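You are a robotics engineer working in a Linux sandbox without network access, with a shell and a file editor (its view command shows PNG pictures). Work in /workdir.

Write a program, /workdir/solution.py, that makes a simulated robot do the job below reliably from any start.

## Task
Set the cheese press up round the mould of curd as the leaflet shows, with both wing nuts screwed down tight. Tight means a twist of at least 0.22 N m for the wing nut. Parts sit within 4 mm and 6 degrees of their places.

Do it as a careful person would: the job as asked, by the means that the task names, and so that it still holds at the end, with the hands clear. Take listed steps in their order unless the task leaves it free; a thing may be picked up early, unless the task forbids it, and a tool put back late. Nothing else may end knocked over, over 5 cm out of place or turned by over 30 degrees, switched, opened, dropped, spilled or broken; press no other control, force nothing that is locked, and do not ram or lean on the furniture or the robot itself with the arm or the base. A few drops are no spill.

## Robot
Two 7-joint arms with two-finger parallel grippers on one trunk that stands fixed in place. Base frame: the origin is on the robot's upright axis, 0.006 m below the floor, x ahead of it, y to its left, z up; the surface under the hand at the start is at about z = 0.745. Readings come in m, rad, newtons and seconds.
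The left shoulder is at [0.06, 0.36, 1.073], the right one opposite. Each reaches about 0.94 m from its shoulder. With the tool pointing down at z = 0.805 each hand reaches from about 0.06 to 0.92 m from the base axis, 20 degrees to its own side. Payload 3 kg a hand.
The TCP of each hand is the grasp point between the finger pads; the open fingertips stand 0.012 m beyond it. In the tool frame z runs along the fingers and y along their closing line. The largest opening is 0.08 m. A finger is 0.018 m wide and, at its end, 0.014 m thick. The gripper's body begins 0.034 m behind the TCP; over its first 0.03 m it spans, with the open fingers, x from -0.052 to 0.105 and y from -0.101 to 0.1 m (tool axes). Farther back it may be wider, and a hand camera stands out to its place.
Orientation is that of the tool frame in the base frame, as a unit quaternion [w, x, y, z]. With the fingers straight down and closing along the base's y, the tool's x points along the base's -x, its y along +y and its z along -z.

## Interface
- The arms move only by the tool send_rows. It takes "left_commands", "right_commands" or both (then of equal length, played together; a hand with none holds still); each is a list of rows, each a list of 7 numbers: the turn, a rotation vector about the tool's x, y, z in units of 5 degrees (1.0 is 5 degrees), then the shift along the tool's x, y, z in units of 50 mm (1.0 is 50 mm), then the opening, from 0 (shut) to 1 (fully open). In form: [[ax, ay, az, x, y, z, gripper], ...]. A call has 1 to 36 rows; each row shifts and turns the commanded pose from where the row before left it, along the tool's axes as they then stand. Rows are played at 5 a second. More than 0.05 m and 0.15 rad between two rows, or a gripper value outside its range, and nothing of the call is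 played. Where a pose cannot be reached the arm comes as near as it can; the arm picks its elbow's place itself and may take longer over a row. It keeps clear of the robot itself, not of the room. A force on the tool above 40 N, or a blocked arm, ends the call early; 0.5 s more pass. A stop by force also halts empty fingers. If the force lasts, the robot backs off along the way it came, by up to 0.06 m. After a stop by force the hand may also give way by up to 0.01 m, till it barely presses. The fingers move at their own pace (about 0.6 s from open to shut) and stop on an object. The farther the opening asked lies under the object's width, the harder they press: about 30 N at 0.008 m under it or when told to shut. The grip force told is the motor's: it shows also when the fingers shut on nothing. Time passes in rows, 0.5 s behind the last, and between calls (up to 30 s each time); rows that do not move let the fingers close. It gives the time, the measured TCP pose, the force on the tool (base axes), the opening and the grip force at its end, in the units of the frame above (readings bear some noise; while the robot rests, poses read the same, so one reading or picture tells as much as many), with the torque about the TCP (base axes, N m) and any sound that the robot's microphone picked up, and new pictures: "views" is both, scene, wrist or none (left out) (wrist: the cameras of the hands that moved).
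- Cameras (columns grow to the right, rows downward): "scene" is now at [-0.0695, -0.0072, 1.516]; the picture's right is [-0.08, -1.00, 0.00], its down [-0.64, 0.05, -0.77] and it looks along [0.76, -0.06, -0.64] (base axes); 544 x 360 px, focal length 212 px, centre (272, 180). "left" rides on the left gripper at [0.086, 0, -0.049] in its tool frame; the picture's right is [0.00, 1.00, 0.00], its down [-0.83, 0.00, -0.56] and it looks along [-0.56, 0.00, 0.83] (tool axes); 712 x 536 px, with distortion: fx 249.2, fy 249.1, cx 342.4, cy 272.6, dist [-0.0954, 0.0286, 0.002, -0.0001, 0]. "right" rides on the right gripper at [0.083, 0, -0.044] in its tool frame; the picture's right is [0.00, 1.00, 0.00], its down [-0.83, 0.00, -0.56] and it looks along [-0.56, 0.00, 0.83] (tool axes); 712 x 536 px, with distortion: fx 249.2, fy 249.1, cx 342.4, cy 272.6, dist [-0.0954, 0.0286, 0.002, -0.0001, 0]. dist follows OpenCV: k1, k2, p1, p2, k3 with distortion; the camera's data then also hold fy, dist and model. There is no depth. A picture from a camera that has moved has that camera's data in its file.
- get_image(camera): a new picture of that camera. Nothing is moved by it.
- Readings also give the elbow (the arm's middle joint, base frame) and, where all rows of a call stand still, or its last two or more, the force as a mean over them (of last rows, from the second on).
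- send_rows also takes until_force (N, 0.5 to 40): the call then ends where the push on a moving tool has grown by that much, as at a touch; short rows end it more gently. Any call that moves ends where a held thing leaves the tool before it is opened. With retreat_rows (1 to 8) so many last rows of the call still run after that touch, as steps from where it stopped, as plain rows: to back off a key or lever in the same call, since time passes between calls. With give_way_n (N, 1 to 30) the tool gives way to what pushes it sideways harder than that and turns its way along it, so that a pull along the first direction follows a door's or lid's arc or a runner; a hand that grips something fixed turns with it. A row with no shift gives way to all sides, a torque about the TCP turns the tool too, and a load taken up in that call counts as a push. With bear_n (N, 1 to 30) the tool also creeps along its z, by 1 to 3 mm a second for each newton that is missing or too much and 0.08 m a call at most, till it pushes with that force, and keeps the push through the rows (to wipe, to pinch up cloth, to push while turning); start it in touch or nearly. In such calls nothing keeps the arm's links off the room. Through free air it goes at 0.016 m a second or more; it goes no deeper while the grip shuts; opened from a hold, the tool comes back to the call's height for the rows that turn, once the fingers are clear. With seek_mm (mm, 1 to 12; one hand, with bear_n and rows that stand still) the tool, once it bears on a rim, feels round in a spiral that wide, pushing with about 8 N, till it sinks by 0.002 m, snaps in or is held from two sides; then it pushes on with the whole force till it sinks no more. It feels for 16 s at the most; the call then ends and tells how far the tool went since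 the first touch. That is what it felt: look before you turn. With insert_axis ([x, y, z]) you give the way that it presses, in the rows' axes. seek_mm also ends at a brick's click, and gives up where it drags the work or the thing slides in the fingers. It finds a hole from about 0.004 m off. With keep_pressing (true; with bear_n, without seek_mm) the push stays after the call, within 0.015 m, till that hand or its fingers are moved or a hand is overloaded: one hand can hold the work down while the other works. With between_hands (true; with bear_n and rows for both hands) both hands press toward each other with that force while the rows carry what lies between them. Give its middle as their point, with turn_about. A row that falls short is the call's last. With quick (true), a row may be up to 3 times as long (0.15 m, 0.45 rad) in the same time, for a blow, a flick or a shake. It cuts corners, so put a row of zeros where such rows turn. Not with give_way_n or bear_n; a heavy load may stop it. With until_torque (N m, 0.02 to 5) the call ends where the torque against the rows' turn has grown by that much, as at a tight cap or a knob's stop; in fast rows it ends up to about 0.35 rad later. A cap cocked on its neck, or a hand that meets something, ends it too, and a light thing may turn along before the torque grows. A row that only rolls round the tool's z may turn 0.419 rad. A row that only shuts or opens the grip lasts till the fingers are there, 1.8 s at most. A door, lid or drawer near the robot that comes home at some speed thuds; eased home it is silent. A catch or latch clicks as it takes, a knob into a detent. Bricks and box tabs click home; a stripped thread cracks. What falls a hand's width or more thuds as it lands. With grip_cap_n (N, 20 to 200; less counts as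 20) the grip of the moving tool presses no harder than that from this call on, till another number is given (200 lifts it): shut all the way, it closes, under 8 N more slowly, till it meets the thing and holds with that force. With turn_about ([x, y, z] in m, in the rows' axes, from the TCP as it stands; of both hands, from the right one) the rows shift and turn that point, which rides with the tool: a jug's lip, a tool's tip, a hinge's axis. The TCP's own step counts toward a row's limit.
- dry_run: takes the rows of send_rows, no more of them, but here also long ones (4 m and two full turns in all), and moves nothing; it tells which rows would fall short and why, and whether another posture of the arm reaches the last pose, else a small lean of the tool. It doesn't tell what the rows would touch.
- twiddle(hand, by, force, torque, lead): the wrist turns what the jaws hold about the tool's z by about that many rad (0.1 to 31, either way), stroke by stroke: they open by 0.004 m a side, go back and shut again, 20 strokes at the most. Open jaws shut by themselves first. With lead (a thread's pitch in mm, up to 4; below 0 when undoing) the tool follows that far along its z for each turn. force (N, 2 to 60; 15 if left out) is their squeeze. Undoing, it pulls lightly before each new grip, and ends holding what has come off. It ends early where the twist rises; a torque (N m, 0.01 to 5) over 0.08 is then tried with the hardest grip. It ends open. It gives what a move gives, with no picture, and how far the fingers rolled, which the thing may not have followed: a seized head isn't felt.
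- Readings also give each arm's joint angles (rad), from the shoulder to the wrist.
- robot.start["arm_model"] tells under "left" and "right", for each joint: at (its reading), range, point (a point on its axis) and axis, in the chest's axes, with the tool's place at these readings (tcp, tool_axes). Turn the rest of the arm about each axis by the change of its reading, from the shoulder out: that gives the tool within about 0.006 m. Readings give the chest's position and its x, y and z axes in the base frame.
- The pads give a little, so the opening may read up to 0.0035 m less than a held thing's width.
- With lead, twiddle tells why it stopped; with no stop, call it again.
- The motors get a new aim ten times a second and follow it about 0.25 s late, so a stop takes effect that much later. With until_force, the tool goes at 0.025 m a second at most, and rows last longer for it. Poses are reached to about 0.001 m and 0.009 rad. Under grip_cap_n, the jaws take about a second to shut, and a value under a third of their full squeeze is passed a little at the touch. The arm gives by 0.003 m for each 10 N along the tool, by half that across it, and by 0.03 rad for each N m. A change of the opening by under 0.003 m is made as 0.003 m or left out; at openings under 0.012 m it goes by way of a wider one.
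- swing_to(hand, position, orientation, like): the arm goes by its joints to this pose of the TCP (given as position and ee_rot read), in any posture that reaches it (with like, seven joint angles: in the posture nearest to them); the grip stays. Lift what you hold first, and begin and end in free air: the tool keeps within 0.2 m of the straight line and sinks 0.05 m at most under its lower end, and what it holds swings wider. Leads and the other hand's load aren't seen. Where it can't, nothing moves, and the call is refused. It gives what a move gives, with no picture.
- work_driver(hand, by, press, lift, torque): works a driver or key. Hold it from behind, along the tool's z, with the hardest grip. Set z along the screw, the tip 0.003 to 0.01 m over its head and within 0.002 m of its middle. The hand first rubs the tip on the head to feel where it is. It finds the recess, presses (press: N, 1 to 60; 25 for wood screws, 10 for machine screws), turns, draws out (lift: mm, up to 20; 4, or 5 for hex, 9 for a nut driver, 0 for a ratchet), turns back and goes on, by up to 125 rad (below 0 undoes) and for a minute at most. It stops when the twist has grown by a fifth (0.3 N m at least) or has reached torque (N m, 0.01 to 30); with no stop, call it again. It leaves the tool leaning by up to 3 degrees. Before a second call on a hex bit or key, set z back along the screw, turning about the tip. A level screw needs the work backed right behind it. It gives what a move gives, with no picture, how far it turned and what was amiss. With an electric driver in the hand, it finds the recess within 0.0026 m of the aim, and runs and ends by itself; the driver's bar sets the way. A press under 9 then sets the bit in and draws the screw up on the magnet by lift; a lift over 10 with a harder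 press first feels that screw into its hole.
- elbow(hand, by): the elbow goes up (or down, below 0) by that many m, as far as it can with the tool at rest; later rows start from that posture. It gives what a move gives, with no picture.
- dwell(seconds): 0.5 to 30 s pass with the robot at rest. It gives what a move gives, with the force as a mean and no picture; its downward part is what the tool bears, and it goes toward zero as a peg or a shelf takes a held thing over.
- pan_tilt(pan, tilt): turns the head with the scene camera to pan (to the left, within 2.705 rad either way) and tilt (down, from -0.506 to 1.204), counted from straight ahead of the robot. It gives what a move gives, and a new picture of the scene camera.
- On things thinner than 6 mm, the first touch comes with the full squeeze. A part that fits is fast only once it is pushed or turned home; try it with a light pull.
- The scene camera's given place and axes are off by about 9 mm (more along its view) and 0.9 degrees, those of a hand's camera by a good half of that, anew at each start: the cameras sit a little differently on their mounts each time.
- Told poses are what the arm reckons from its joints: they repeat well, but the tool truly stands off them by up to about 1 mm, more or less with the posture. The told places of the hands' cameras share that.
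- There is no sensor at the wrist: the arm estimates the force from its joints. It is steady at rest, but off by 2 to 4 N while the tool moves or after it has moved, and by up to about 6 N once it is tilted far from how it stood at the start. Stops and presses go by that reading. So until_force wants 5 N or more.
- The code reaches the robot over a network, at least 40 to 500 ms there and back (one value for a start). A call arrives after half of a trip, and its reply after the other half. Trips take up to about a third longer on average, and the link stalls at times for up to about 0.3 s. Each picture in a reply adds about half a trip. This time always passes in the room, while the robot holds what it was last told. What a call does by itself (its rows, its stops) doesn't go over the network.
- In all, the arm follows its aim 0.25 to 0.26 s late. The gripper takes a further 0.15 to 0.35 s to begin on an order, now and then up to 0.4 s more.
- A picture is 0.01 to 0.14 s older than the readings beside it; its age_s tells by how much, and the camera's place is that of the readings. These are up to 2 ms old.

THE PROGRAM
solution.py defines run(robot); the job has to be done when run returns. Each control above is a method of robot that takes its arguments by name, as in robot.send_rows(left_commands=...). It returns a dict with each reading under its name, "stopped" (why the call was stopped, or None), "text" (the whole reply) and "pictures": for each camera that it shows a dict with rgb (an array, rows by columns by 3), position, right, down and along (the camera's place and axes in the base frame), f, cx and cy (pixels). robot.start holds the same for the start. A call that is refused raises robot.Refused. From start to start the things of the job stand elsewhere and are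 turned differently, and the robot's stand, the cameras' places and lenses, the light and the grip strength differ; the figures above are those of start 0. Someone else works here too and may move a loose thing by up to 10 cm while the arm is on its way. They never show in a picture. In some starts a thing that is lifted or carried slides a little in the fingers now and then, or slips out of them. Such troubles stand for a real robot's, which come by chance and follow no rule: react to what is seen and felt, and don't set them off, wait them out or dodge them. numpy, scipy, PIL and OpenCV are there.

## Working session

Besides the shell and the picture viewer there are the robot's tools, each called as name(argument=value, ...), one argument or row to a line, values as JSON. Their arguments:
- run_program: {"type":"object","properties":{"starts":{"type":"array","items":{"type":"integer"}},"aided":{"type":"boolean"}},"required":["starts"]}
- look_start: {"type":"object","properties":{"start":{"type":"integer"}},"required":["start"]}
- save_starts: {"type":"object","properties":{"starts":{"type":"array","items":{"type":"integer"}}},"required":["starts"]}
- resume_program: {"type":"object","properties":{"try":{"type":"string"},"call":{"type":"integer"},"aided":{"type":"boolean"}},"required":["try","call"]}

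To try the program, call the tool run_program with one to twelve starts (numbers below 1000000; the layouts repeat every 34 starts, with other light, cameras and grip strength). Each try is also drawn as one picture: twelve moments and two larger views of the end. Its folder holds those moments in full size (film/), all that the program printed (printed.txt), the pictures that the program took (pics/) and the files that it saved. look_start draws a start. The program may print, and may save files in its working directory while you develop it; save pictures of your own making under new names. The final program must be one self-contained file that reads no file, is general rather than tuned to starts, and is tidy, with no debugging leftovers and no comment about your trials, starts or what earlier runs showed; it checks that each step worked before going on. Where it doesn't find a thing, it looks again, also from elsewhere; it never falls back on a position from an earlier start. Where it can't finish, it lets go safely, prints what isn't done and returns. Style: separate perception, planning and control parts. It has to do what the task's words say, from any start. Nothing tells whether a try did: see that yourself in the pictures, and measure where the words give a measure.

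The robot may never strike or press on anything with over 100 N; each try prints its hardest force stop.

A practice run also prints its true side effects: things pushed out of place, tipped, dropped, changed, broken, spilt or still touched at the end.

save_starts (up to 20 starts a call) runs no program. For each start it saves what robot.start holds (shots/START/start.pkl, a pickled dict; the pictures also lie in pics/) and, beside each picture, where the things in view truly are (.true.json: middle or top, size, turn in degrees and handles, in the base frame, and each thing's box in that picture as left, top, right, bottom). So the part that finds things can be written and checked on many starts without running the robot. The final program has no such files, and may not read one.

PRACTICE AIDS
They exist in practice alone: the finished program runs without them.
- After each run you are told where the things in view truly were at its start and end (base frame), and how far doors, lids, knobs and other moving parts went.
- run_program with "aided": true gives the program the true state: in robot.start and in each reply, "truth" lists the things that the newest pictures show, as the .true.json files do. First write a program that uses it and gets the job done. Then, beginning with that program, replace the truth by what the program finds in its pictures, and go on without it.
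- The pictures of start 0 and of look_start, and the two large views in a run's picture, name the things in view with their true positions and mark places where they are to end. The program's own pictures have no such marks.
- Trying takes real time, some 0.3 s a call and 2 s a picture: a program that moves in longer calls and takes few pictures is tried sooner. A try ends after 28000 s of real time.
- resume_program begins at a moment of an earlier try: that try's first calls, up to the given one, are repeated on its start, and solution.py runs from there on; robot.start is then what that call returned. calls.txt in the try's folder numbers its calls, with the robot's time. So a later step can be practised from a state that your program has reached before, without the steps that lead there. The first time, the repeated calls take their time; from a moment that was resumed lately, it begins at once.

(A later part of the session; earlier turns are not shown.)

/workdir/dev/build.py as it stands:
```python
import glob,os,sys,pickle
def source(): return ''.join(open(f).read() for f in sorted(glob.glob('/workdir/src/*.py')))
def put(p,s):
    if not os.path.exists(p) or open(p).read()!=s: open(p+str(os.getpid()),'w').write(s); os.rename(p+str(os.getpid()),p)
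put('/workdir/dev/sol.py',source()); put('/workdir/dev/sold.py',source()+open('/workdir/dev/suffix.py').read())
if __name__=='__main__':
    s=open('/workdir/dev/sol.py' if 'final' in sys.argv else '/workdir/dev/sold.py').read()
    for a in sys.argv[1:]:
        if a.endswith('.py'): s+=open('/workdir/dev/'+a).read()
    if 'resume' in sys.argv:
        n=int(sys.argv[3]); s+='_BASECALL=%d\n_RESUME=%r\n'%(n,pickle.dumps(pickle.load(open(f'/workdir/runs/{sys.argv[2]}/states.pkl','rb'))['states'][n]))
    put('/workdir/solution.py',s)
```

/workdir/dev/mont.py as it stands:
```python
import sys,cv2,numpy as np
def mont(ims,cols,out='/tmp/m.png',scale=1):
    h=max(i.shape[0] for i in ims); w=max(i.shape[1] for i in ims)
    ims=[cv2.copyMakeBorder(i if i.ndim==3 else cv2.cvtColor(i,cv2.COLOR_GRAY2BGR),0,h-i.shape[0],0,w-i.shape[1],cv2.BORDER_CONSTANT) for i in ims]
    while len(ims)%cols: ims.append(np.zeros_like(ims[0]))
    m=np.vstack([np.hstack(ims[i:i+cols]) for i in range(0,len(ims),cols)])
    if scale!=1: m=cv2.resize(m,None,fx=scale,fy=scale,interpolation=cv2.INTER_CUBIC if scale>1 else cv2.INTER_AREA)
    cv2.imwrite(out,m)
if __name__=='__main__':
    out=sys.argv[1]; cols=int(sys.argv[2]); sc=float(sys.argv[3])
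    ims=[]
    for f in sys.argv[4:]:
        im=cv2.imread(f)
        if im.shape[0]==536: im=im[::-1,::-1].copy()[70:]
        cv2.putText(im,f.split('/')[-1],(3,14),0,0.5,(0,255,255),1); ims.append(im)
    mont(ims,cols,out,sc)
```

run_program(
  starts=[1000,1001,1002,1003,1004,1005,1006,1007,1008,1009,1010,1011],
  aided=false,
)

```text
start 1000: the program ran to its end; ended at 1366 s after 549 calls; force stops 0; side effects: none; picture: runs/033_start1000/film.png
truly, at the start (base frame, m): cheese press base middle [0.663, 0.079, 0.859], turned -103.0 degrees; whey tray middle [0.576, 0.289, 0.748], turned -85.0 degrees; cheese mould middle [0.736, 0.301, 0.776], turned -79.0 degrees; follower disc middle [0.784, 0.48, 0.752], turned -111.0 degrees; pusher block middle [0.646, 0.426, 0.766], turned -94.0 degrees; pressure bar middle [0.841, 0.127, 0.745], turned -85.0 degrees; gauge pin middle [0.793, -0.287, 0.785], turned -75.0 degrees; press spring middle [0.757, -0.152, 0.764], turned -75.0 degrees; press spring middle [0.775, -0.219, 0.764], turned -75.0 degrees; top bar middle [0.858, -0.156, 0.744], turned -84.0 degrees; steel washer middle [0.69, -0.169, 0.755], turned -75.0 degrees; steel washer middle [0.708, -0.237, 0.755], turned -75.0 degrees; wing nut middle [0.627, -0.186, 0.755], turned -75.0 degrees; wing nut middle [0.645, -0.254, 0.755], turned -75.0 degrees; fittings board middle [0.711, -0.231, 0.753], turned -75.0 degrees
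truly, at the end (base frame, m): cheese press base middle [0.664, 0.077, 0.859], turned -103.0 degrees; whey tray middle [0.664, 0.077, 0.779], turned -128.0 degrees; cheese mould middle [0.664, 0.077, 0.81], turned -110.0 degrees; follower disc middle [0.663, 0.077, 0.836], turned -154.0 degrees; pusher block middle [0.663, 0.077, 0.86], turned -108.0 degrees; pressure bar middle [0.663, 0.077, 0.899], turned -103.0 degrees; gauge pin middle [0.663, 0.078, 0.949], turned -44.0 degrees; press spring middle [0.643, -0.008, 0.928], turned -58.0 degrees; press spring middle [0.683, 0.163, 0.927], turned 17.0 degrees; top bar middle [0.664, 0.078, 0.956], turned -103.0 degrees; steel washer middle [0.643, -0.008, 0.966], turned -59.0 degrees; steel washer middle [0.684, 0.164, 0.965], turned 17.0 degrees; wing nut middle [0.644, -0.008, 0.978], turned -102.0 degrees; wing nut middle [0.684, 0.163, 0.977], turned 1.0 degrees; fittings board middle [0.711, -0.231, 0.753], turned -75.0 degrees
The press is set up, and both wing nuts are tight.

start 1001: the program ran to its end; ended at 1454 s after 604 calls; force stops 0; side effects: none; picture: runs/033_start1001/film.png
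truly, at the start (base frame, m): cheese press base middle [0.679, 0.043, 0.853], turned -90.0 degrees; whey tray middle [0.589, 0.26, 0.742], turned -77.0 degrees; cheese mould middle [0.755, 0.289, 0.77], turned -48.0 degrees; follower disc middle [0.789, 0.436, 0.746], turned -85.0 degrees; pusher block middle [0.574, 0.436, 0.76], turned -95.0 degrees; pressure bar middle [0.834, 0.052, 0.739], turned -76.0 degrees; gauge pin middle [0.778, -0.317, 0.779], turned -90.0 degrees; press spring middle [0.778, -0.177, 0.758], turned -90.0 degrees; press spring middle [0.778, -0.247, 0.758], turned -90.0 degrees; top bar middle [0.871, -0.189, 0.738], turned -78.0 degrees; steel washer middle [0.708, -0.177, 0.75], turned -90.0 degrees; steel washer middle [0.708, -0.247, 0.75], turned -90.0 degrees; wing nut middle [0.643, -0.177, 0.749], turned -90.0 degrees; wing nut middle [0.643, -0.247, 0.749], turned -90.0 degrees; fittings board middle [0.713, -0.242, 0.747], turned -90.0 degrees
truly, at the end (base frame, m): cheese press base middle [0.667, 0.044, 0.853], turned -97.0 degrees; whey tray middle [0.666, 0.045, 0.773], turned -97.0 degrees; cheese mould middle [0.666, 0.044, 0.805], turned -71.0 degrees; follower disc middle [0.666, 0.044, 0.83], turned -108.0 degrees; pusher block middle [0.666, 0.045, 0.854], turned -132.0 degrees; pressure bar middle [0.667, 0.044, 0.893], turned -97.0 degrees; gauge pin middle [0.667, 0.045, 0.943], turned -52.0 degrees; press spring middle [0.655, -0.043, 0.921], turned -81.0 degrees; press spring middle [0.677, 0.132, 0.923], turned 8.0 degrees; top bar middle [0.666, 0.045, 0.95], turned 83.0 degrees; steel washer middle [0.656, -0.043, 0.959], turned -81.0 degrees; steel washer middle [0.678, 0.131, 0.96], turned -36.0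 degrees; wing nut middle [0.656, -0.043, 0.971], turned -70.0 degrees; wing nut middle [0.678, 0.132, 0.973], turned -97.0 degrees; fittings board middle [0.713, -0.242, 0.747], turned -90.0 degrees
The press is set up, and both wing nuts are tight.

start 1002: the program ran to its end; ended at 1702 s after 688 calls; force stops 0; side effects: none; picture: runs/033_start1002/film.png
truly, at the start (base frame, m): cheese press base middle [0.697, 0.076, 0.87], turned -65.0 degrees; whey tray middle [0.628, 0.292, 0.759], turned -82.0 degrees; cheese mould middle [0.797, 0.333, 0.787], turned -84.0 degrees; follower disc middle [0.76, 0.465, 0.763], turned -80.0 degrees; pusher block middle [0.657, 0.415, 0.777], turned -65.0 degrees; pressure bar middle [0.855, 0.071, 0.756], turned -88.0 degrees; gauge pin middle [0.818, -0.316, 0.796], turned -84.0 degrees; press spring middle [0.803, -0.177, 0.775], turned -84.0 degrees; press spring middle [0.811, -0.246, 0.775], turned -84.0 degrees; top bar middle [0.877, -0.174, 0.755], turned -84.0 degrees; steel washer middle [0.734, -0.184, 0.766], turned -84.0 degrees; steel washer middle [0.741, -0.254, 0.766], turned -84.0 degrees; wing nut middle [0.669, -0.191, 0.766], turned -84.0 degrees; wing nut middle [0.676, -0.261, 0.766], turned -84.0 degrees; fittings board middle [0.745, -0.248, 0.764], turned -84.0 degrees
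truly, at the end (base frame, m): cheese press base middle [0.697, 0.078, 0.87], turned -65.0 degrees; whey tray middle [0.696, 0.077, 0.79], turned -88.0 degrees; cheese mould middle [0.695, 0.077, 0.822], turned -59.0 degrees; follower disc middle [0.695, 0.077, 0.847], turned -146.0 degrees; pusher block middle [0.695, 0.077, 0.871], turned -116.0 degrees; pressure bar middle [0.697, 0.079, 0.91], turned 114.0 degrees; gauge pin middle [0.696, 0.078, 0.96], turned -44.0 degrees; press spring middle [0.735, -0.001, 0.939], turned -74.0 degrees; press spring middle [0.66, 0.159, 0.939], turned 42.0 degrees; top bar middle [0.697, 0.077, 0.967], turned -65.0 degrees; steel washer middle [0.734, -0.003, 0.976], turned -67.0 degrees; steel washer middle [0.66, 0.157, 0.977], turned -21.0 degrees; wing nut middle [0.734, -0.003, 0.988], turned 73.0 degrees; wing nut middle [0.66, 0.158, 0.989], turned -87.0 degrees; fittings board middle [0.745, -0.248, 0.764], turned -84.0 degrees
Looking again: the pressure bar is not where it was expected.
Looking again: the pressure bar has turned in the fingers.
The press is set up, and both wing nuts are tight.

start 1003: the program ran to its end; ended at 1955 s after 737 calls; force stops 0; side effects: none; picture: runs/033_start1003/film.png
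truly, at the start (base frame, m): cheese press base middle [0.673, -0.056, 0.863], turned -104.0 degrees; whey tray middle [0.647, 0.163, 0.752], turned -92.0 degrees; cheese mould middle [0.793, 0.133, 0.78], turned -90.0 degrees; follower disc middle [0.805, 0.299, 0.756], turned -86.0 degrees; pusher block middle [0.702, 0.273, 0.77], turned -97.0 degrees; pressure bar middle [0.832, -0.09, 0.749], turned -105.0 degrees; gauge pin middle [0.716, -0.445, 0.789], turned -91.0 degrees; press spring middle [0.719, -0.305, 0.768], turned -91.0 degrees; press spring middle [0.717, -0.375, 0.768], turned -91.0 degrees; top bar middle [0.814, -0.332, 0.748], turned -94.0 degrees; steel washer middle [0.649, -0.304, 0.759], turned -91.0 degrees; steel washer middle [0.647, -0.374, 0.759], turned -91.0 degrees; wing nut middle [0.584, -0.302, 0.759], turned -91.0 degrees; wing nut middle [0.582, -0.372, 0.759], turned -91.0 degrees; fittings board middle [0.652, -0.369, 0.757], turned -91.0 degrees
truly, at the end (base frame, m): cheese press base middle [0.681, -0.067, 0.863], turned -114.0 degrees; whey tray middle [0.681, -0.066, 0.783], turned -115.0 degrees; cheese mould middle [0.681, -0.065, 0.814], turned -54.0 degrees; follower disc middle [0.682, -0.064, 0.84], turned -140.0 degrees; pusher block middle [0.682, -0.065, 0.864], turned -120.0 degrees; pressure bar middle [0.681, -0.067, 0.903], turned -114.0 degrees; gauge pin middle [0.682, -0.067, 0.953], turned -70.0 degrees; press spring middle [0.647, -0.147, 0.931], turned -84.0 degrees; press spring middle [0.717, 0.015, 0.932], turned -69.0 degrees; top bar middle [0.681, -0.066, 0.959], turned -113.0 degrees; steel washer middle [0.646, -0.147, 0.968], turned -100.0 degrees; steel washer middle [0.717, 0.014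, 0.97], turned -25.0 degrees; wing nut middle [0.646, -0.147, 0.981], turned -146.0 degrees; wing nut middle [0.716, 0.014, 0.982], turned -113.0 degrees; fittings board middle [0.652, -0.369, 0.757], turned -91.0 degrees
Looking again: the whey tray is not where it was expected.
Looking again: the wing nut is not where it was expected.
The press is set up, and both wing nuts are tight.

start 1004: the program ran to its end; ended at 1426 s after 595 calls; force stops 0; side effects: none; picture: runs/033_start1004/film.png
truly, at the start (base frame, m): cheese press base middle [0.712, -0.038, 0.858], turned -105.0 degrees; whey tray middle [0.673, 0.181, 0.747], turned -92.0 degrees; cheese mould middle [0.805, 0.183, 0.775], turned -89.0 degrees; follower disc middle [0.822, 0.327, 0.751], turned -89.0 degrees; pusher block middle [0.713, 0.289, 0.765], turned -114.0 degrees; pressure bar middle [0.882, -0.083, 0.744], turned -97.0 degrees; gauge pin middle [0.789, -0.417, 0.784], turned -84.0 degrees; press spring middle [0.775, -0.277, 0.763], turned -84.0 degrees; press spring middle [0.782, -0.347, 0.763], turned -84.0 degrees; top bar middle [0.905, -0.321, 0.743], turned -104.0 degrees; steel washer middle [0.705, -0.284, 0.754], turned -84.0 degrees; steel washer middle [0.712, -0.354, 0.754], turned -84.0 degrees; wing nut middle [0.64, -0.291, 0.754], turned -84.0 degrees; wing nut middle [0.647, -0.361, 0.754], turned -84.0 degrees; fittings board middle [0.717, -0.349, 0.752], turned -84.0 degrees
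truly, at the end (base frame, m): cheese press base middle [0.712, -0.039, 0.858], turned -105.0 degrees; whey tray middle [0.711, -0.039, 0.778], turned -106.0 degrees; cheese mould middle [0.711, -0.039, 0.809], turned -117.0 degrees; follower disc middle [0.712, -0.038, 0.835], turned -134.0 degrees; pusher block middle [0.712, -0.038, 0.859], turned -143.0 degrees; pressure bar middle [0.712, -0.038, 0.898], turned 75.0 degrees; gauge pin middle [0.713, -0.039, 0.948], turned -53.0 degrees; press spring middle [0.69, -0.125, 0.926], turned -75.0 degrees; press spring middle [0.735, 0.046, 0.927], turned 7.0 degrees; top bar middle [0.712, -0.039, 0.955], turned -105.0 degrees; steel washer middle [0.69, -0.124, 0.964], turned -54.0 degrees; steel washer middle [0.734, 0.046, 0.964], turned -13.0 degrees; wing nut middle [0.69, -0.124, 0.976], turned -47.0 degrees; wing nut middle [0.734, 0.046, 0.977], turned -95.0 degrees; fittings board middle [0.717, -0.349, 0.752], turned -84.0 degrees
The press is set up, and both wing nuts are tight.

start 1005: the program ran to its end; ended at 1546 s after 580 calls; force stops 0; side effects: none; picture: runs/033_start1005/film.png
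truly, at the start (base frame, m): cheese press base middle [0.665, 0.001, 0.87], turned -94.0 degrees; whey tray middle [0.643, 0.206, 0.759], turned -89.0 degrees; cheese mould middle [0.787, 0.202, 0.787], turned -99.0 degrees; follower disc middle [0.72, 0.34, 0.763], turned -74.0 degrees; pusher block middle [0.579, 0.329, 0.777], turned -106.0 degrees; pressure bar middle [0.855, -0.028, 0.756], turned -122.0 degrees; gauge pin middle [0.713, -0.318, 0.796], turned -82.0 degrees; press spring middle [0.694, -0.179, 0.775], turned -82.0 degrees; press spring middle [0.704, -0.249, 0.775], turned -82.0 degrees; top bar middle [0.828, -0.277, 0.755], turned -88.0 degrees; steel washer middle [0.624, -0.189, 0.766], turned -82.0 degrees; steel washer middle [0.634, -0.258, 0.766], turned -82.0 degrees; wing nut middle [0.56, -0.198, 0.766], turned -82.0 degrees; wing nut middle [0.57, -0.268, 0.766], turned -82.0 degrees; fittings board middle [0.639, -0.253, 0.764], turned -82.0 degrees; leaflet middle [1.053, 0.008, 0.879], turned -91.0 degrees
truly, at the end (base frame, m): cheese press base middle [0.664, 0.001, 0.87], turned -94.0 degrees; whey tray middle [0.664, 0.002, 0.789], turned -94.0 degrees; cheese mould middle [0.665, 0.001, 0.821], turned -163.0 degrees; follower disc middle [0.665, 0.002, 0.847], turned -93.0 degrees; pusher block middle [0.665, 0.002, 0.871], turned -124.0 degrees; pressure bar middle [0.665, 0.002, 0.91], turned 86.0 degrees; gauge pin middle [0.664, 0.001, 0.96], turned -56.0 degrees; press spring middle [0.659, -0.087, 0.938], turned -85.0 degrees; press spring middle [0.67, 0.089, 0.939], turned -55.0 degrees; top bar middle [0.664, 0.001, 0.966], turned -94.0 degrees; steel washer middle [0.659, -0.087, 0.975], turned -63.0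 degrees; steel washer middle [0.671, 0.088, 0.976], turned -10.0 degrees; wing nut middle [0.659, -0.087, 0.988], turned -15.0 degrees; wing nut middle [0.67, 0.089, 0.989], turned -107.0 degrees; fittings board middle [0.639, -0.253, 0.764], turned -82.0 degrees
The press is set up, and both wing nuts are tight.

start 1006: the program ran to its end; ended at 1412 s after 575 calls; force stops 0; side effects: none; picture: runs/033_start1006/film.png
truly, at the start (base frame, m): cheese press base middle [0.668, -0.075, 0.869], turned -92.0 degrees; whey tray middle [0.641, 0.144, 0.758], turned -98.0 degrees; cheese mould middle [0.817, 0.123, 0.786], turned -121.0 degrees; follower disc middle [0.731, 0.272, 0.762], turned -77.0 degrees; pusher block middle [0.606, 0.271, 0.776], turned -98.0 degrees; pressure bar middle [0.832, -0.083, 0.755], turned -98.0 degrees; gauge pin middle [0.643, -0.485, 0.795], turned -99.0 degrees; press spring middle [0.666, -0.347, 0.774], turned -99.0 degrees; press spring middle [0.655, -0.416, 0.774], turned -99.0 degrees; top bar middle [0.778, -0.421, 0.754], turned -85.0 degrees; steel washer middle [0.597, -0.335, 0.765], turned -99.0 degrees; steel washer middle [0.586, -0.404, 0.765], turned -99.0 degrees; wing nut middle [0.533, -0.325, 0.765], turned -99.0 degrees; wing nut middle [0.521, -0.394, 0.765], turned -99.0 degrees; fittings board middle [0.591, -0.4, 0.763], turned -99.0 degrees
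truly, at the end (base frame, m): cheese press base middle [0.668, -0.075, 0.869], turned -92.0 degrees; whey tray middle [0.667, -0.074, 0.789], turned -115.0 degrees; cheese mould middle [0.667, -0.074, 0.82], turned -63.0 degrees; follower disc middle [0.666, -0.073, 0.846], turned -94.0 degrees; pusher block middle [0.666, -0.073, 0.87], turned -100.0 degrees; pressure bar middle [0.669, -0.075, 0.909], turned 88.0 degrees; gauge pin middle [0.668, -0.075, 0.959], turned -56.0 degrees; press spring middle [0.664, -0.162, 0.937], turned -86.0 degrees; press spring middle [0.669, 0.012, 0.938], turned -70.0 degrees; top bar middle [0.668, -0.076, 0.966], turned -92.0 degrees; steel washer middle [0.665, -0.163, 0.975], turned -102.0 degrees; steel washer middle [0.67, 0.013, 0.975], turned -19.0 degrees; wing nut middle [0.665, -0.163, 0.987], turned -4.0 degrees; wing nut middle [0.671, 0.013, 0.988], turned -92.0 degrees; fittings board middle [0.591, -0.4, 0.763], turned -99.0 degrees
The press is set up, and both wing nuts are tight.

start 1007: the program ran to its end; ended at 1482 s after 573 calls; force stops 0; side effects: none; picture: runs/033_start1007/film.png
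truly, at the start (base frame, m): cheese press base middle [0.661, -0.011, 0.857], turned -80.0 degrees; whey tray middle [0.62, 0.229, 0.747], turned -85.0 degrees; cheese mould middle [0.802, 0.238, 0.775], turned -73.0 degrees; follower disc middle [0.709, 0.406, 0.75], turned -86.0 degrees; pusher block middle [0.594, 0.387, 0.764], turned -124.0 degrees; pressure bar middle [0.832, -0.007, 0.743], turned -75.0 degrees; gauge pin middle [0.734, -0.391, 0.783], turned -91.0 degrees; press spring middle [0.737, -0.251, 0.762], turned -91.0 degrees; press spring middle [0.735, -0.321, 0.762], turned -91.0 degrees; top bar middle [0.844, -0.307, 0.742], turned -83.0 degrees; steel washer middle [0.667, -0.249, 0.754], turned -91.0 degrees; steel washer middle [0.666, -0.319, 0.754], turned -91.0 degrees; wing nut middle [0.602, -0.248, 0.753], turned -91.0 degrees; wing nut middle [0.601, -0.318, 0.753], turned -91.0 degrees; fittings board middle [0.671, -0.314, 0.751], turned -91.0 degrees
truly, at the end (base frame, m): cheese press base middle [0.663, -0.011, 0.857], turned -81.0 degrees; whey tray middle [0.662, -0.011, 0.777], turned -105.0 degrees; cheese mould middle [0.662, -0.011, 0.809], turned -63.0 degrees; follower disc middle [0.662, -0.011, 0.835], turned -92.0 degrees; pusher block middle [0.662, -0.011, 0.859], turned -130.0 degrees; pressure bar middle [0.663, -0.011, 0.897], turned -81.0 degrees; gauge pin middle [0.663, -0.011, 0.947], turned -67.0 degrees; press spring middle [0.677, -0.096, 0.926], turned -82.0 degrees; press spring middle [0.649, 0.077, 0.927], turned -51.0 degrees; top bar middle [0.664, -0.011, 0.954], turned -81.0 degrees; steel washer middle [0.678, -0.097, 0.963], turned -82.0 degrees; steel washer middle [0.65, 0.076,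 0.964], turned -7.0 degrees; wing nut middle [0.677, -0.098, 0.976], turned -23.0 degrees; wing nut middle [0.649, 0.076, 0.977], turned -103.0 degrees; fittings board middle [0.671, -0.314, 0.751], turned -91.0 degrees
The press is set up, and both wing nuts are tight.

start 1008: the program ran to its end; ended at 1618 s after 733 calls; force stops 0; side effects: none; picture: runs/033_start1008/film.png
truly, at the start (base frame, m): cheese press base middle [0.684, -0.114, 0.856], turned -108.0 degrees; whey tray middle [0.662, 0.16, 0.745], turned -96.0 degrees; cheese mould middle [0.884, 0.126, 0.773], turned -101.0 degrees; follower disc middle [0.778, 0.275, 0.749], turned -86.0 degrees; pusher block middle [0.672, 0.307, 0.763], turned -79.0 degrees; pressure bar middle [0.853, -0.088, 0.742], turned -109.0 degrees; gauge pin middle [0.726, -0.472, 0.782], turned -89.0 degrees; press spring middle [0.725, -0.332, 0.761], turned -89.0 degrees; press spring middle [0.726, -0.402, 0.761], turned -89.0 degrees; top bar middle [0.826, -0.394, 0.741], turned -99.0 degrees; steel washer middle [0.655, -0.333, 0.753], turned -89.0 degrees; steel washer middle [0.656, -0.403, 0.753], turned -89.0 degrees; wing nut middle [0.59, -0.333, 0.752], turned -89.0 degrees; wing nut middle [0.591, -0.403, 0.752], turned -89.0 degrees; fittings board middle [0.661, -0.398, 0.75], turned -89.0 degrees
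truly, at the end (base frame, m): cheese press base middle [0.683, -0.114, 0.856], turned -108.0 degrees; whey tray middle [0.682, -0.114, 0.776], turned -112.0 degrees; cheese mould middle [0.682, -0.113, 0.808], turned -91.0 degrees; follower disc middle [0.681, -0.113, 0.834], turned -167.0 degrees; pusher block middle [0.681, -0.113, 0.858], turned -113.0 degrees; pressure bar middle [0.684, -0.114, 0.897], turned -108.0 degrees; gauge pin middle [0.683, -0.113, 0.947], turned -47.0 degrees; press spring middle [0.655, -0.197, 0.926], turned 28.0 degrees; press spring middle [0.709, -0.031, 0.925], turned -77.0 degrees; top bar middle [0.683, -0.114, 0.953], turned -108.0 degrees; steel washer middle [0.656, -0.198, 0.963], turned -81.0 degrees; steel washer middle [0.711, -0.03, 0.963], turned -19.0 degrees; wing nut middle [0.656, -0.198, 0.976], turned -143.0 degrees; wing nut middle [0.71, -0.031, 0.975], turned 146.0 degrees; fittings board middle [0.661, -0.398, 0.75], turned -89.0 degrees
Looking again: the follower disc has left the fingers.
Looking again: the follower disc is not where it was expected.
Looking again: the pressure bar has left the fingers.
The press is set up, and both wing nuts are tight.

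start 1009: the program ran to its end; ended at 1807 s after 745 calls; force stops 0; side effects: none; picture: runs/033_start1009/film.png
truly, at the start (base frame, m): cheese press base middle [0.674, 0.003, 0.864], turned -86.0 degrees; whey tray middle [0.628, 0.218, 0.753], turned -91.0 degrees; cheese mould middle [0.842, 0.197, 0.781], turned -103.0 degrees; follower disc middle [0.847, 0.327, 0.757], turned -78.0 degrees; pusher block middle [0.756, 0.394, 0.771], turned -60.0 degrees; pressure bar middle [0.856, -0.023, 0.75], turned -87.0 degrees; gauge pin middle [0.729, -0.413, 0.79], turned -90.0 degrees; press spring middle [0.729, -0.273, 0.769], turned -90.0 degrees; press spring middle [0.729, -0.343, 0.769], turned -90.0 degrees; top bar middle [0.899, -0.276, 0.749], turned -78.0 degrees; steel washer middle [0.659, -0.273, 0.76], turned -90.0 degrees; steel washer middle [0.659, -0.343, 0.76], turned -90.0 degrees; wing nut middle [0.594, -0.273, 0.76], turned -90.0 degrees; wing nut middle [0.594, -0.343, 0.76], turned -90.0 degrees; fittings board middle [0.664, -0.338, 0.758], turned -90.0 degrees
truly, at the end (base frame, m): cheese press base middle [0.674, 0.003, 0.864], turned -86.0 degrees; whey tray middle [0.673, 0.003, 0.784], turned -119.0 degrees; cheese mould middle [0.672, 0.003, 0.815], turned 9.0 degrees; follower disc middle [0.673, 0.003, 0.841], turned -59.0 degrees; pusher block middle [0.673, 0.004, 0.865], turned -70.0 degrees; pressure bar middle [0.675, 0.004, 0.904], turned -86.0 degrees; gauge pin middle [0.675, 0.002, 0.954], turned -55.0 degrees; press spring middle [0.681, -0.085, 0.932], turned -71.0 degrees; press spring middle [0.667, 0.09, 0.933], turned -56.0 degrees; top bar middle [0.674, 0.002, 0.961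], turned -86.0 degrees; steel washer middle [0.681, -0.085, 0.97], turned -83.0 degrees; steel washer middle [0.668, 0.09, 0.97], turned -11.0 degrees; wing nut middle [0.681, -0.085, 0.982], turned 58.0 degrees; wing nut middle [0.667, 0.09, 0.983], turned -86.0 degrees; fittings board middle [0.664, -0.338, 0.758], turned -90.0 degrees
Looking again: the cheese mould has left the fingers.
Looking again: the cheese mould has left the fingers.
Looking again: the top bar has left the fingers.
Looking again: the wing nut has left the fingers.
The press is set up, and both wing nuts are tight.

start 1010: the program ran to its end; ended at 1372 s after 565 calls; force stops 0; side effects: none; picture: runs/033_start1010/film.png
truly, at the start (base frame, m): cheese press base middle [0.682, -0.074, 0.855], turned -93.0 degrees; whey tray middle [0.709, 0.193, 0.744], turned -92.0 degrees; cheese mould middle [0.864, 0.189, 0.772], turned -100.0 degrees; follower disc middle [0.832, 0.341, 0.748], turned -90.0 degrees; pusher block middle [0.605, 0.203, 0.762], turned -83.0 degrees; pressure bar middle [0.843, -0.026, 0.741], turned -86.0 degrees; gauge pin middle [0.739, -0.424, 0.781], turned -78.0 degrees; press spring middle [0.709, -0.288, 0.76], turned -78.0 degrees; press spring middle [0.724, -0.356, 0.76], turned -78.0 degrees; top bar middle [0.821, -0.291, 0.74], turned -89.0 degrees; steel washer middle [0.641, -0.302, 0.751], turned -78.0 degrees; steel washer middle [0.656, -0.371, 0.751], turned -78.0 degrees; wing nut middle [0.577, -0.316, 0.751], turned -78.0 degrees; wing nut middle [0.592, -0.385, 0.751], turned -78.0 degrees; fittings board middle [0.659, -0.365, 0.749], turned -78.0 degrees
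truly, at the end (base frame, m): cheese press base middle [0.68, -0.075, 0.855], turned -94.0 degrees; whey tray middle [0.679, -0.075, 0.775], turned 158.0 degrees; cheese mould middle [0.678, -0.075, 0.807], turned -104.0 degrees; follower disc middle [0.677, -0.074, 0.832], turned -110.0 degrees; pusher block middle [0.677, -0.073, 0.856], turned -88.0 degrees; pressure bar middle [0.679, -0.074, 0.895], turned -94.0 degrees; gauge pin middle [0.68, -0.074, 0.945], turned -51.0 degrees; press spring middle [0.674, -0.161, 0.924], turned -80.0 degrees; press spring middle [0.684, 0.013, 0.924], turned -65.0 degrees; top bar middle [0.679, -0.074, 0.952], turned -94.0 degrees; steel washer middle [0.674, -0.162, 0.962], turned -50.0 degrees; steel washer middle [0.685, 0.014, 0.961], turned -21.0 degrees; wing nut middle [0.674, -0.162, 0.974], turned -146.0 degrees; wing nut middle [0.685, 0.013, 0.974], turned 107.0 degrees; fittings board middle [0.659, -0.365, 0.749], turned -78.0 degrees
The press is set up, and both wing nuts are tight.

start 1011: the program ran to its end; ended at 1592 s after 608 calls; force stops 0; side effects: none; picture: runs/033_start1011/film.png
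truly, at the start (base frame, m): cheese press base middle [0.7, -0.056, 0.86], turned -106.0 degrees; whey tray middle [0.73, 0.174, 0.749], turned -100.0 degrees; cheese mould middle [0.92, 0.142, 0.777], turned -125.0 degrees; follower disc middle [0.806, 0.32, 0.753], turned -97.0 degrees; pusher block middle [0.696, 0.337, 0.767], turned -56.0 degrees; pressure bar middle [0.872, -0.043, 0.746], turned -110.0 degrees; gauge pin middle [0.758, -0.474, 0.786], turned -98.0 degrees; press spring middle [0.778, -0.335, 0.765], turned -98.0 degrees; press spring middle [0.768, -0.404, 0.765], turned -98.0 degrees; top bar middle [0.862, -0.388, 0.745], turned -99.0 degrees; steel washer middle [0.708, -0.325, 0.756], turned -98.0 degrees; steel washer middle [0.698, -0.395, 0.756], turned -98.0 degrees; wing nut middle [0.644, -0.316, 0.756], turned -98.0 degrees; wing nut middle [0.634, -0.386, 0.756], turned -98.0 degrees; fittings board middle [0.704, -0.39, 0.754], turned -98.0 degrees
truly, at the end (base frame, m): cheese press base middle [0.705, -0.06, 0.86], turned -115.0 degrees; whey tray middle [0.705, -0.059, 0.78], turned -155.0 degrees; cheese mould middle [0.705, -0.058, 0.812], turned -137.0 degrees; follower disc middle [0.705, -0.057, 0.837], turned -138.0 degrees; pusher block middle [0.706, -0.057, 0.861], turned -97.0 degrees; pressure bar middle [0.705, -0.059, 0.9], turned -115.0 degrees; gauge pin middle [0.705, -0.061, 0.95], turned -63.0 degrees; press spring middle [0.668, -0.14, 0.928], turned -92.0 degrees; press spring middle [0.743, 0.019, 0.929], turned -78.0 degrees; top bar middle [0.705, -0.06, 0.957], turned 65.0 degrees; steel washer middle [0.668, -0.14, 0.966], turned -108.0 degrees; steel washer middle [0.744, 0.019, 0.967],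 turned -31.0 degrees; wing nut middle [0.668, -0.139, 0.978], turned 2.0 degrees; wing nut middle [0.743, 0.02, 0.979], turned -117.0 degrees; fittings board middle [0.704, -0.39, 0.754], turned -98.0 degrees
The press is set up, and both wing nuts are tight.
```

```bash
cd /workdir; ls runs/033_start1000 runs/033_start1000/film | head -50; cat dev/cr.py dev/calls.py; sed -n 470,500p runs/033_start1000/calls.txt | cut -c1-250
```

```text
runs/033_start1000:
calls.txt
film
film.png
pics
printed.txt
solution.py

runs/033_start1000/film:
00_0s.png
01_24s.png
02_92s.png
03_117s.png
04_146s.png
05_205s.png
06_278s.png
07_390s.png
08_518s.png
09_638s.png
10_1206s.png
11_1366s.png
"C=Clean('029_start391'); C.view(n,gap); offline access to the pictures of a clean run (needs save_starts)"
import build, sol as S, numpy as np, pickle, glob, cv2, json, os
from mont import mont
from pv import draw
np.set_printoptions(precision=4,suppress=True,linewidth=200)
class Clean:
    def __init__(s,r):
        s.dir=f'/workdir/runs/{r}'; s.start=pickle.load(open(f'/workdir/shots/{r.split("start")[1]}/start.pkl','rb'))
        s.F={int(os.path.basename(f).split('_')[0]):f for f in glob.glob(s.dir+'/pics/*.png')}; s.F.pop(0)
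        s.M={}; s.place={}
        for h in ('left','right'):
            w,x,y,z=s.start[h+'_ee_rot']; tool=S.Pose(s.start[h+'_position'],S.Rotation.from_quat([x,y,z,w]).as_matrix())
            s.M[h]=S.Mount(S.Pose()); v=S.View(s.start['pictures'][h],s.M[h],tool,.08); s.M[h].place=tool.inverse()@v.told
        c=s.dir+'/cal.pkl'; N=sorted(s.F)
        if os.path.exists(c): D=pickle.load(open(c,'rb'))
        else:
            V=[s.view(n) for n in N[:13]]
            for h in s.M: print(S.calibrate([v for v in V[:10] if v.h==h]))
            sc=S.Scene(.74); print(sc.take_stock(S.LARGE_THINGS,V[:10],None,.75),sc.take_stock(S.FITTINGS,V[10:],sc.all(S.BOARD)[0],.75)); sc.stake_out()
            D=dict(M={h:(m.error.p,m.error.R,m.grey) for h,m in s.M.items()},table=sc.table,bounds=sc.bounds,things=[(t.shape.name,t.pose.p,t.pose.R) for t in sc.things]); pickle.dump(D,open(c,'wb'))
        for h,(p,R,g) in D['M'].items(): s.M[h].error=S.Pose(p,R); s.M[h].grey=g
        s.D=D
        chest=S.Pose(s.start["chest position"],np.array(s.start["chest axes"]).T)
        s.limbs=[S.Limb(sd,chest.outer(s.start["arm_model"][h]["point"][0])) for h,sd in (('left',1),('right',-1))]
    def scene(s,done=0):
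        SH={x.name:x for x in [*vars(S).values(),*S.STANDS.values()] if isinstance(x,S.Shape)}
        sc=S.Scene(s.D['table']); sc.bounds=s.D['bounds']; sc.things=[S.Thing(SH[n],S.Pose(p,R)) for n,p,R in s.D['things']]
        for st in S.STEPS[:done]: min(sc.loose(st.shape),key=lambda t:t.pose.p[1]).pose=st.place(sc.base.pose)
        return sc
    def view(s,n,gap=.08):
        f=s.F[n]; p=json.load(open(f[:-4]+'.json')); p['rgb']=cv2.imread(f)[:,:,::-1].copy(); h=f.split('_')[-1][:-4]; p['n']=n
        v=S.View(p,s.M[h],None,gap); v.h=h; v.n=n; return v
import sys,glob,os
r,a,b=sys.argv[1],int(sys.argv[2]),int(sys.argv[3])
N=sorted({int(os.path.basename(f).split('_')[0]) for f in glob.glob(f'/workdir/runs/{r}/pics/*.png')})[1:]; k=0; t=0; row=[]
for l in open(f'/workdir/runs/{r}/calls.txt'):
    w=l.split()
    if not w[0].isdigit(): continue
    row.append(('%.1f'%(float(w[1])-t))+('' if w[3]=='send_rows' else ' '+w[3])); t=float(w[1])
    if w[3]=='get_image':
        if a<=N[k]<=b: print(', '.join(row[:-1]),'-> call',w[0],'pic',N[k])
        k+=1; row=[]
470 1027.6 s send_rows
471 1088.3 s twiddle
472 1089.3 s send_rows
473 1090.5 s send_rows
474 1091.7 s send_rows
475 1091.8 s get_image
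476 1093.3 s send_rows
477 1097.9 s send_rows
478 1098.0 s get_image
479 1099.5 s send_rows
480 1099.6 s get_image
481 1102.5 s send_rows
482 1103.5 s send_rows
483 1104.5 s send_rows
484 1105.9 s send_rows
485 1206.3 s twiddle
486 1207.3 s send_rows
487 1207.4 s get_image
488 1209.2 s send_rows
489 1211.1 s send_rows
490 1212.5 s send_rows
491 1213.7 s send_rows
492 1213.8 s get_image
493 1215.5 s send_rows
494 1219.3 s send_rows
495 1220.7 s send_rows
496 1223.9 s send_rows
497 1228.9 s send_rows
498 1230.5 s send_rows
499 1233.1 s send_rows
500 1234.9 s send_rows
```

View /workdir/runs/033_start1009/film.png

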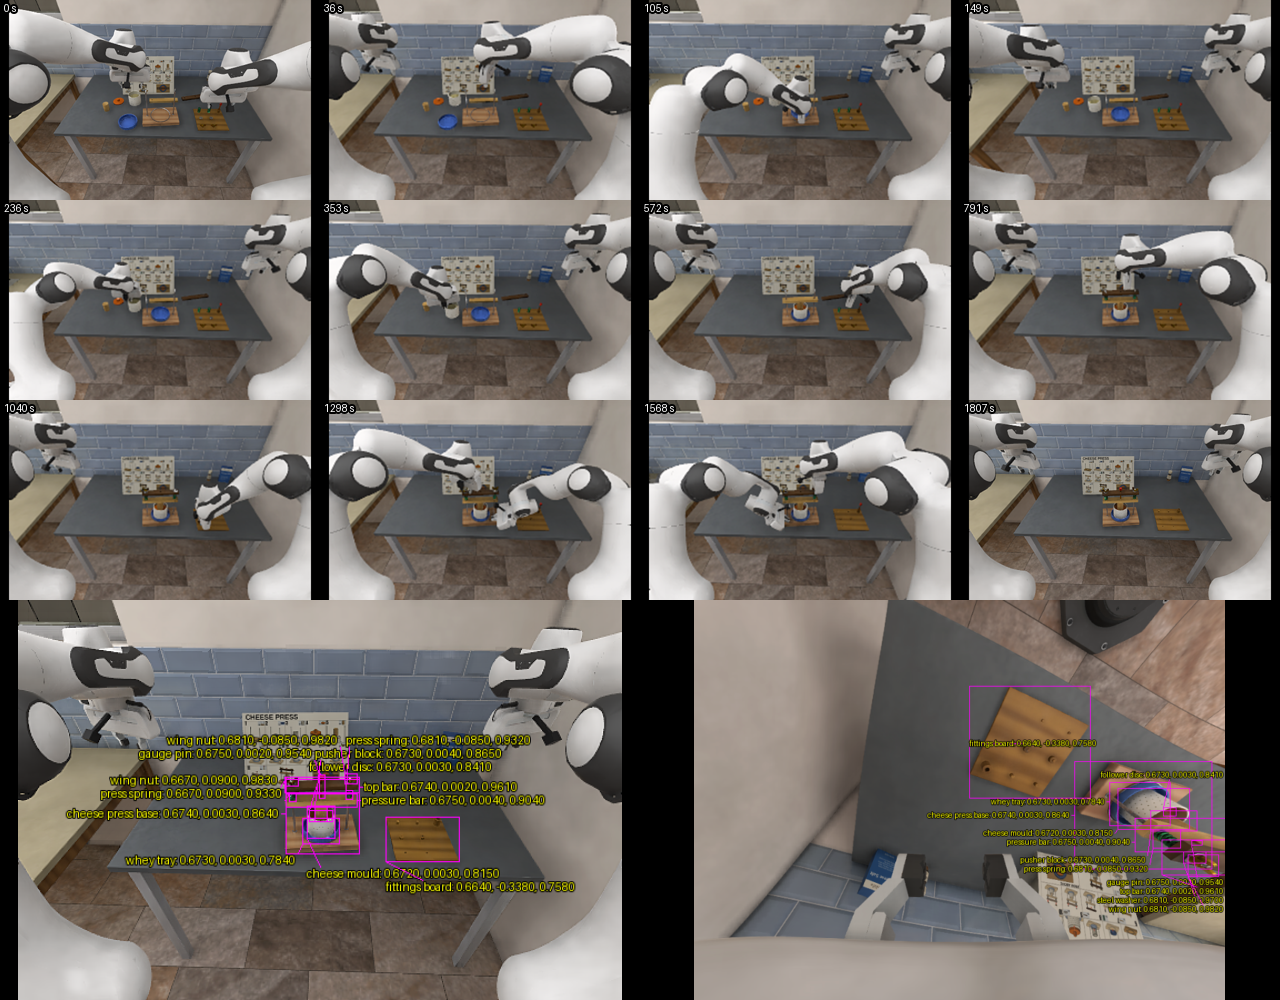

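```bash
cd /workdir/dev; cat rv.py; cat suffix.py; cat aimstat.py; ls ../runs/033_start1010/pics | tail -5; ls ../runs | sed 's/_start.*//' | uniq -c | tail -12
```

```text
"R=Run('013_start2'); v=R.view(i) (v.things, v.held, v.truth); offline access to a try's pictures"
import build, sol as S, numpy as np, pickle, glob, cv2, sys, time
from mont import mont
from pv import draw
np.set_printoptions(precision=2,suppress=True,linewidth=200)
SH={s.name:s for s in [*vars(S).values(),*S.STANDS.values()] if isinstance(s,S.Shape)}; SH['cheese press base']=S.BASE
class Run:
    def __init__(s,r):
        s.dir=sorted(glob.glob(f'/workdir/runs/*{r}'))[-1]; s.L=pickle.load(open(s.dir+'/log.pkl','rb')); s.D=pickle.load(open(s.dir+'/states.pkl','rb'))
        s.imgs=[r for n,k,r in s.L if n=='get_image']; s.M={h:S.Mount(S.Pose(*m)) for h,m in s.D['mounts'].items()}; s.n=len(s.D['views'])
        st=[*s.D['states'].values(),{}][0]
        for i,(h,m) in enumerate(s.M.items()):
            if 'places' in st: m.place=S.Pose(*st['places'][i]); continue
            P=[v.hand.pose.inverse()@v.told for v in map(s.view,range(10)) if v.h==h]; m.place=S.Pose(np.mean([q.p for q in P],0),S.Rotation.from_matrix([q.R for q in P]).mean().as_matrix())
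        for h,m in s.M.items(): m.grey=s.D['greys'][h] if 'greys' in s.D else S.commonest_tint([v for v in map(s.view,range(10)) if v.h==h])
    def view(s,i):
        d=s.D['views'][i]; p=dict(s.imgs[i]['pictures'][d['hand']]); p['rgb']=cv2.imdecode(p.pop('png'),1); p['n']=i
        v=S.View(p,s.M[d['hand']],S.Pose(*d['tool']),d['gap']); v.h=d['hand']
        v.things=[S.Thing(SH[n],S.Pose(p,R)) for n,p,R in d['things']]
        v.held=d['load'] and min((t for t in v.things if t.shape.name==d['load'][0]),key=lambda t:S.norm(t.pose.p-v.hand.pose.p))
        if v.held: v.things.remove(v.held)
        v.truth=[S.Thing(SH[t['name']],S.standing([*t['centre'][:2],t['foot_top_z'][0]],t['yaw'])) for t in s.imgs[i].get('truth',[]) if t['name'] in SH]
        return v
    def scene(s,i):
        sc=S.Scene(.74); sc.things=s.view(i).things; sc.table=sc.base.pose.p[2]; st=list(s.D['states'].values()); sc.bounds=st[0]['bounds'] if st else None; return sc
def of(T,sh): return [t for t in T if t.shape is sh]


# ---------------- development logging ----------------
import pickle, time, traceback, functools, sys
_LOG=[];_TRUTH={};_OUT=[];_t=[0]
_print=print
def print(*a): _OUT.append('%5.0f '%_t[0]+' '.join(map(str,a))); _VERB and _print(_OUT[-1])
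_VERB=False
def _mm(v): return '('+' '.join('%.1f'%(1000*x) for x in v)+')'
def _tr(shape,p):
    n='cheese press base' if shape in (BASE,THREADS) else shape.name
    c=[t for t in _TRUTH.get('now',[]) if t['name']==n]
    if not c: return ''
    t=min(c,key=lambda t:norm(np.array(t['centre'])-p.p-shape.middle))
    if t['tilt']>3 or p.tilt>3: k=Thing(shape,p).skin; return ' TRUEERR~ %s yaw %s tilt %.0f/%s'%(_mm((k.min(0)+k.max(0))/2-t['centre']),t['yaw'],p.tilt,t['tilt'])
    return ' TRUEERR %s yaw %.1f tilt %s'%(_mm(p.p-[*t['centre'][:2],t['foot_top_z'][0]]),wrap(p.yaw-t['yaw'],shape.period) if shape.period else 0,t['tilt'])
class _Rec:
    def __init__(s,r): s.r=r; s.start=r.start; s.Refused=r.Refused; s.keep('start',{},r.start)
    def keep(s,n,k,r):
        r=dict(r); r['pictures']={c:{**{a:b for a,b in p.items() if a!='rgb'},'png':cv2.imencode('.png',p['rgb'])[1]} for c,p in r.get('pictures',{}).items()}; _LOG.append((n,k,r))
    def __getattr__(s,n):
        def f(**k):
            r=getattr(s.r,n)(**k); _TRUTH['calls']=_TRUTH.get('calls',0)+1; _VERB or s.keep(n,k,r); _t[0]=r.get('time_s',_t[0])
            if n=='get_image': _TRUTH['now']=r.get('truth',[]); _TRUTH['n']=_TRUTH.get('n',-1)+1; r['pictures'][k['camera']]['n']=_TRUTH['n']
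            else:
                t=[l for l in r['text'].split('\n') if l and not l.startswith(('left_','right_','chest','head','time_s','truth')) and 'joints allow' not in l and (n=='twiddle' or 'as much as was asked' not in l)]
                if t: print('   #',n,t)
            return r
        return f
def _wrap(cls,name,before=None,after=None):
    o=cls[name] if isinstance(cls,dict) else getattr(cls,name)
    def f(*a,**k):
        if before: before(*a,**k)
        r=o(*a,**k)
        if after: after(r,*a,**k)
        return r
    cls.__setitem__(name,f) if isinstance(cls,dict) else setattr(cls,name,f)
_STATES={};_RESUME=None;_BASECALL=0
_SH={s.name:s for s in [*globals().values(),*STANDS.values()] if isinstance(s,Shape)}
def _state(s): return dict(table=s.scene.table,bounds=s.scene.bounds,things=[(t.shape.name,t.pose.p,t.pose.R) for t in s.scene.things],hands=[(h.mount.error.p,h.mount.error.R,h.gap,h.mount.grey) for h in s.hands],places=[(h.mount.place.p,h.mount.place.R) for h in s.hands],tight=s.tight,readings=[{k:v for k,v in h.reading.items() if k.startswith(h.name)} for h in s.hands],start={k:s.robot.start[k] for k in ('chest position','chest axes','arm_model')})
def _restore(s,d):
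    s.scene.table,s.scene.bounds=d['table'],d['bounds']; s.scene.things=[Thing(_SH[n],Pose(p,R)) for n,p,R in d['things']]; s.tight=d['tight']
    for h,q in zip(s.hands,d.get('places',())): h.mount.place=Pose(*q)
    for h,(p,R,g,y),r in zip(s.hands,d['hands'],d['readings']): h.mount.grey=y; h.mount.error=Pose(p,R); h.gap=g; h.reading=r
def _mark(what):
    def f(s,st=STEPS[-2]):
        n=_TRUTH.get('calls',0)+_BASECALL; _STATES[n]=_state(s); print('==',what,st.shape.name,st.x,'call',n)
    return f
_wrap(Fitter,'install',_mark('install'))
_wrap(Fitter,'tighten',_mark('tighten'))
_wrap(Fitter,'take',lambda s,t,p:print(' take','RL'[p.limb.side>0],p.grasp.spot,p.grasp.rules.level,p.grasp.rules.roll,'tilt %.0f>%.0f'%(t.pose.tilt,p.seat.pose.tilt),'lean',p.grasp.lean,'cost %.1f'%p.cost,'twist %.0f'%twist_of(p.grasp.on(t))))
_wrap(Fitter,'slide',lambda s,d:print(' slide',d.bar.shape.name,'RL'[d.limb.side>0],'at %.0f'%(1000*d.press.p[0]),_mm(d.track[-1].p-d.track[0].p),'turn %.0f'%wrap(d.track[-1].yaw-d.track[0].yaw),'cost %.1f'%d.cost,'lean %.0f'%(180-d.press.tilt)))
_wrap(Scene,'relocate',lambda s,t,*a:setattr(t,'_p',t.pose),lambda r,s,t,*a:(t is a[-1] or norm(t._p.p-t.pose.p)>.001) and print('  relocate',t.shape.name,[v.picture['n'] for v in a[0][::len(a[0])-1 or 1]],r,_mm(t.pose.p-t._p.p),'%.0f° tilt %.0f'%(wrap(t.pose.yaw-t._p.yaw,t.shape.period or 360),t.pose.tilt),_tr(t.shape,t.pose)))
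_wrap(Fitter,'measure',None,lambda r,s,t,v,*a,**k:print('  measure',t.shape.name,[x.picture['n'] for x in v],_mm(r.p-t.pose.p),'%.1f°'%wrap(r.yaw-t.pose.yaw),'ev %.2f'%evidence(t.at(r),v,s.scene.others(t,*(h.load for h in s.hands))),_tr(t.shape,r)))
def _mh(w,h,v):
    T=v.hand.pose; r=w.hold; sh=WASHER if w.portrait is WASHER_UP_CLOSE else _SH[w.portrait.name]; print('  hold',[v.picture['n']],_mm(r.outer(sh.middle)-h.outer(sh.middle)),'%.1f°'%np.degrees(rotvec(r.R@h.R.T))[1],'ag %.2f>%.2f'%(agreement(Thing(w.portrait,T@h),[v]),agreement(Thing(w.portrait,T@r),[v])),_tr(sh,T@r))
_wrap(HoldWatch,'__init__',None,lambda r,w,sh,h,v:_mh(w,h,v))
_wrap(HoldWatch,'update',lambda w,v:setattr(w,'_h',w.hold),lambda r,w,v:_mh(w,w._h,v))
_VIEWS=[];_F=[]
_wrap(Fitter,'__init__',None,lambda r,s,*a:_F.append(s))
_wrap(Hand,'look',None,lambda v,h:_VIEWS.append(dict(hand=h.name,tool=(h.pose.p,h.pose.R),gap=h.width,load=h.load and (h.load.shape.name,h.hold.p,h.hold.R),things=[(t.shape.name,t.pose.p,t.pose.R) for t in _F[-1].scene.things])))
_wrap(Hand,'feel',None,lambda r,h,g,*a,**k:r and print('  touch',_mm(h.pose.p-g.p),h.reading[h.name+'_wrist_force']))
_wrap(Hand,'set_gap',None,lambda r,h,g,**k:g==0 and print('  shut',h.width,h.reading[h.name+'_gripper_force']))
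_wrap(Hand,'home_in',None,lambda r,h,g,*a:print('  homed',_mm(h.pose.p-g.p),np.degrees(rotvec(h.pose.R@g.R.T)).round(2)))
_wrap(Fitter,'enter',None,lambda r,s,h,seat,o:print('  entered',r,_mm(h.load.pose.p-seat.pose.p-seat.entry*Z),'lean %.1f'%h.load.pose.tilt))
_wrap(Fitter,'lower',None,lambda r,s,h,seat:print('  lowered',r,_mm(h.load.pose.p-seat.pose.p)))
_wrap(Hand,'squeeze',None,lambda r,h,f:print('  squeeze %.2f'%r))
_wrap(Fitter,'screw_down',lambda s,n,t:print(' screw_down',_mm(n.pose.p),t))
def _nuts(): T=_F[-1].scene.table; return [(t['name'][:3],round(1000*(t['foot_top_z'][0]-T),1),t['yaw'],t['tilt']) for t in _TRUTH.get('now',[]) if t['name'] in ('wing nut','top bar')]
_wrap(Hand,'screw',lambda h,t:print('  screw %.1f'%(1000*t),h.name,'at %.1f'%(1000*((h.pose@h.hold).p[2]-_F[-1].scene.table)),_nuts()))
_run=run
def _resuming(d):
    def survey(s): _restore(s,d)
    Fitter.survey=survey
def run(robot):
    rec=_Rec(robot); t0=time.time()
    if _RESUME: d=pickle.loads(_RESUME); _resuming(d); rec.start={**rec.start,**d['start']}
    try: _run(rec)
    except Exception: print(traceback.format_exc()[-900:])
    print('real %.0f s, cpu %.0f s'%(time.time()-t0,time.process_time()))
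    if not _VERB:
        pickle.dump(_LOG,open('log.pkl','wb')); open('log.txt','w').write('\n'.join(_OUT)+'\n')
        pickle.dump(dict(states=_STATES,views=_VIEWS,resume=_RESUME,greys={h.name:h.mount.grey for h in _F[-1].hands},mounts={h.name:(h.mount.error.p,h.mount.error.R) for h in _F[-1].hands}),open('states.pkl','wb'))
"true error of the hold (tool axes) and of the base, at the last view before each entry"
from rv import *
import re,collections
A=collections.defaultdict(list)
for r in sorted(glob.glob('/workdir/runs/%s_start*'%sys.argv[1])):
    try: R=Run(r.split('/')[-1])
    except Exception: continue
    part=None
    for l in open(r+'/log.txt'):
        m=re.search(r'== install (.*) \S+ call',l)
        if m: part=m[1]; first=True; h=b=None
        e=re.search(r'TRUEERR~? \((.*?)\)',l)
        if '  hold' in l and e and b is None: h=np.array(e[1].split(),float); i=int(re.search(r'\[(\d+)',l)[1])
        if 'measure press base' in l and e and h is not None and b is None: b=np.array(e[1].split(),float)
        if 'entered' in l and first:
            first=False
            if h is not None and b is not None:
                Rt=S.turn(S.Z,S.twist_of(S.Pose(*R.D['views'][i]['tool']))); A[part].append((r[-7:],'True' in l,h@Rt,b@Rt,np.degrees(np.arcsin(R.D['views'][i]['tool'][1][2,0]))))
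for p,L in A.items():
    d=np.array([x[2]-x[3] for x in L]); print(p,len(L),'first entry failed',sum(not x[1] for x in L),'hold-base',d.mean(0),d.std(0),'corr xz %.2f'%np.corrcoef(d[:,0],d[:,2])[0,1])
    if p in sys.argv:
        for x in L: print('   ',*x[:4],'%.0f'%x[4])
604_right.png
609_right.json
609_right.png
613_right.json
613_right.png
      1 020
     12 021
      6 022
     12 023
     12 025
     12 026
     12 027
      1 028
     12 029
     12 031
      6 032
     12 033
```

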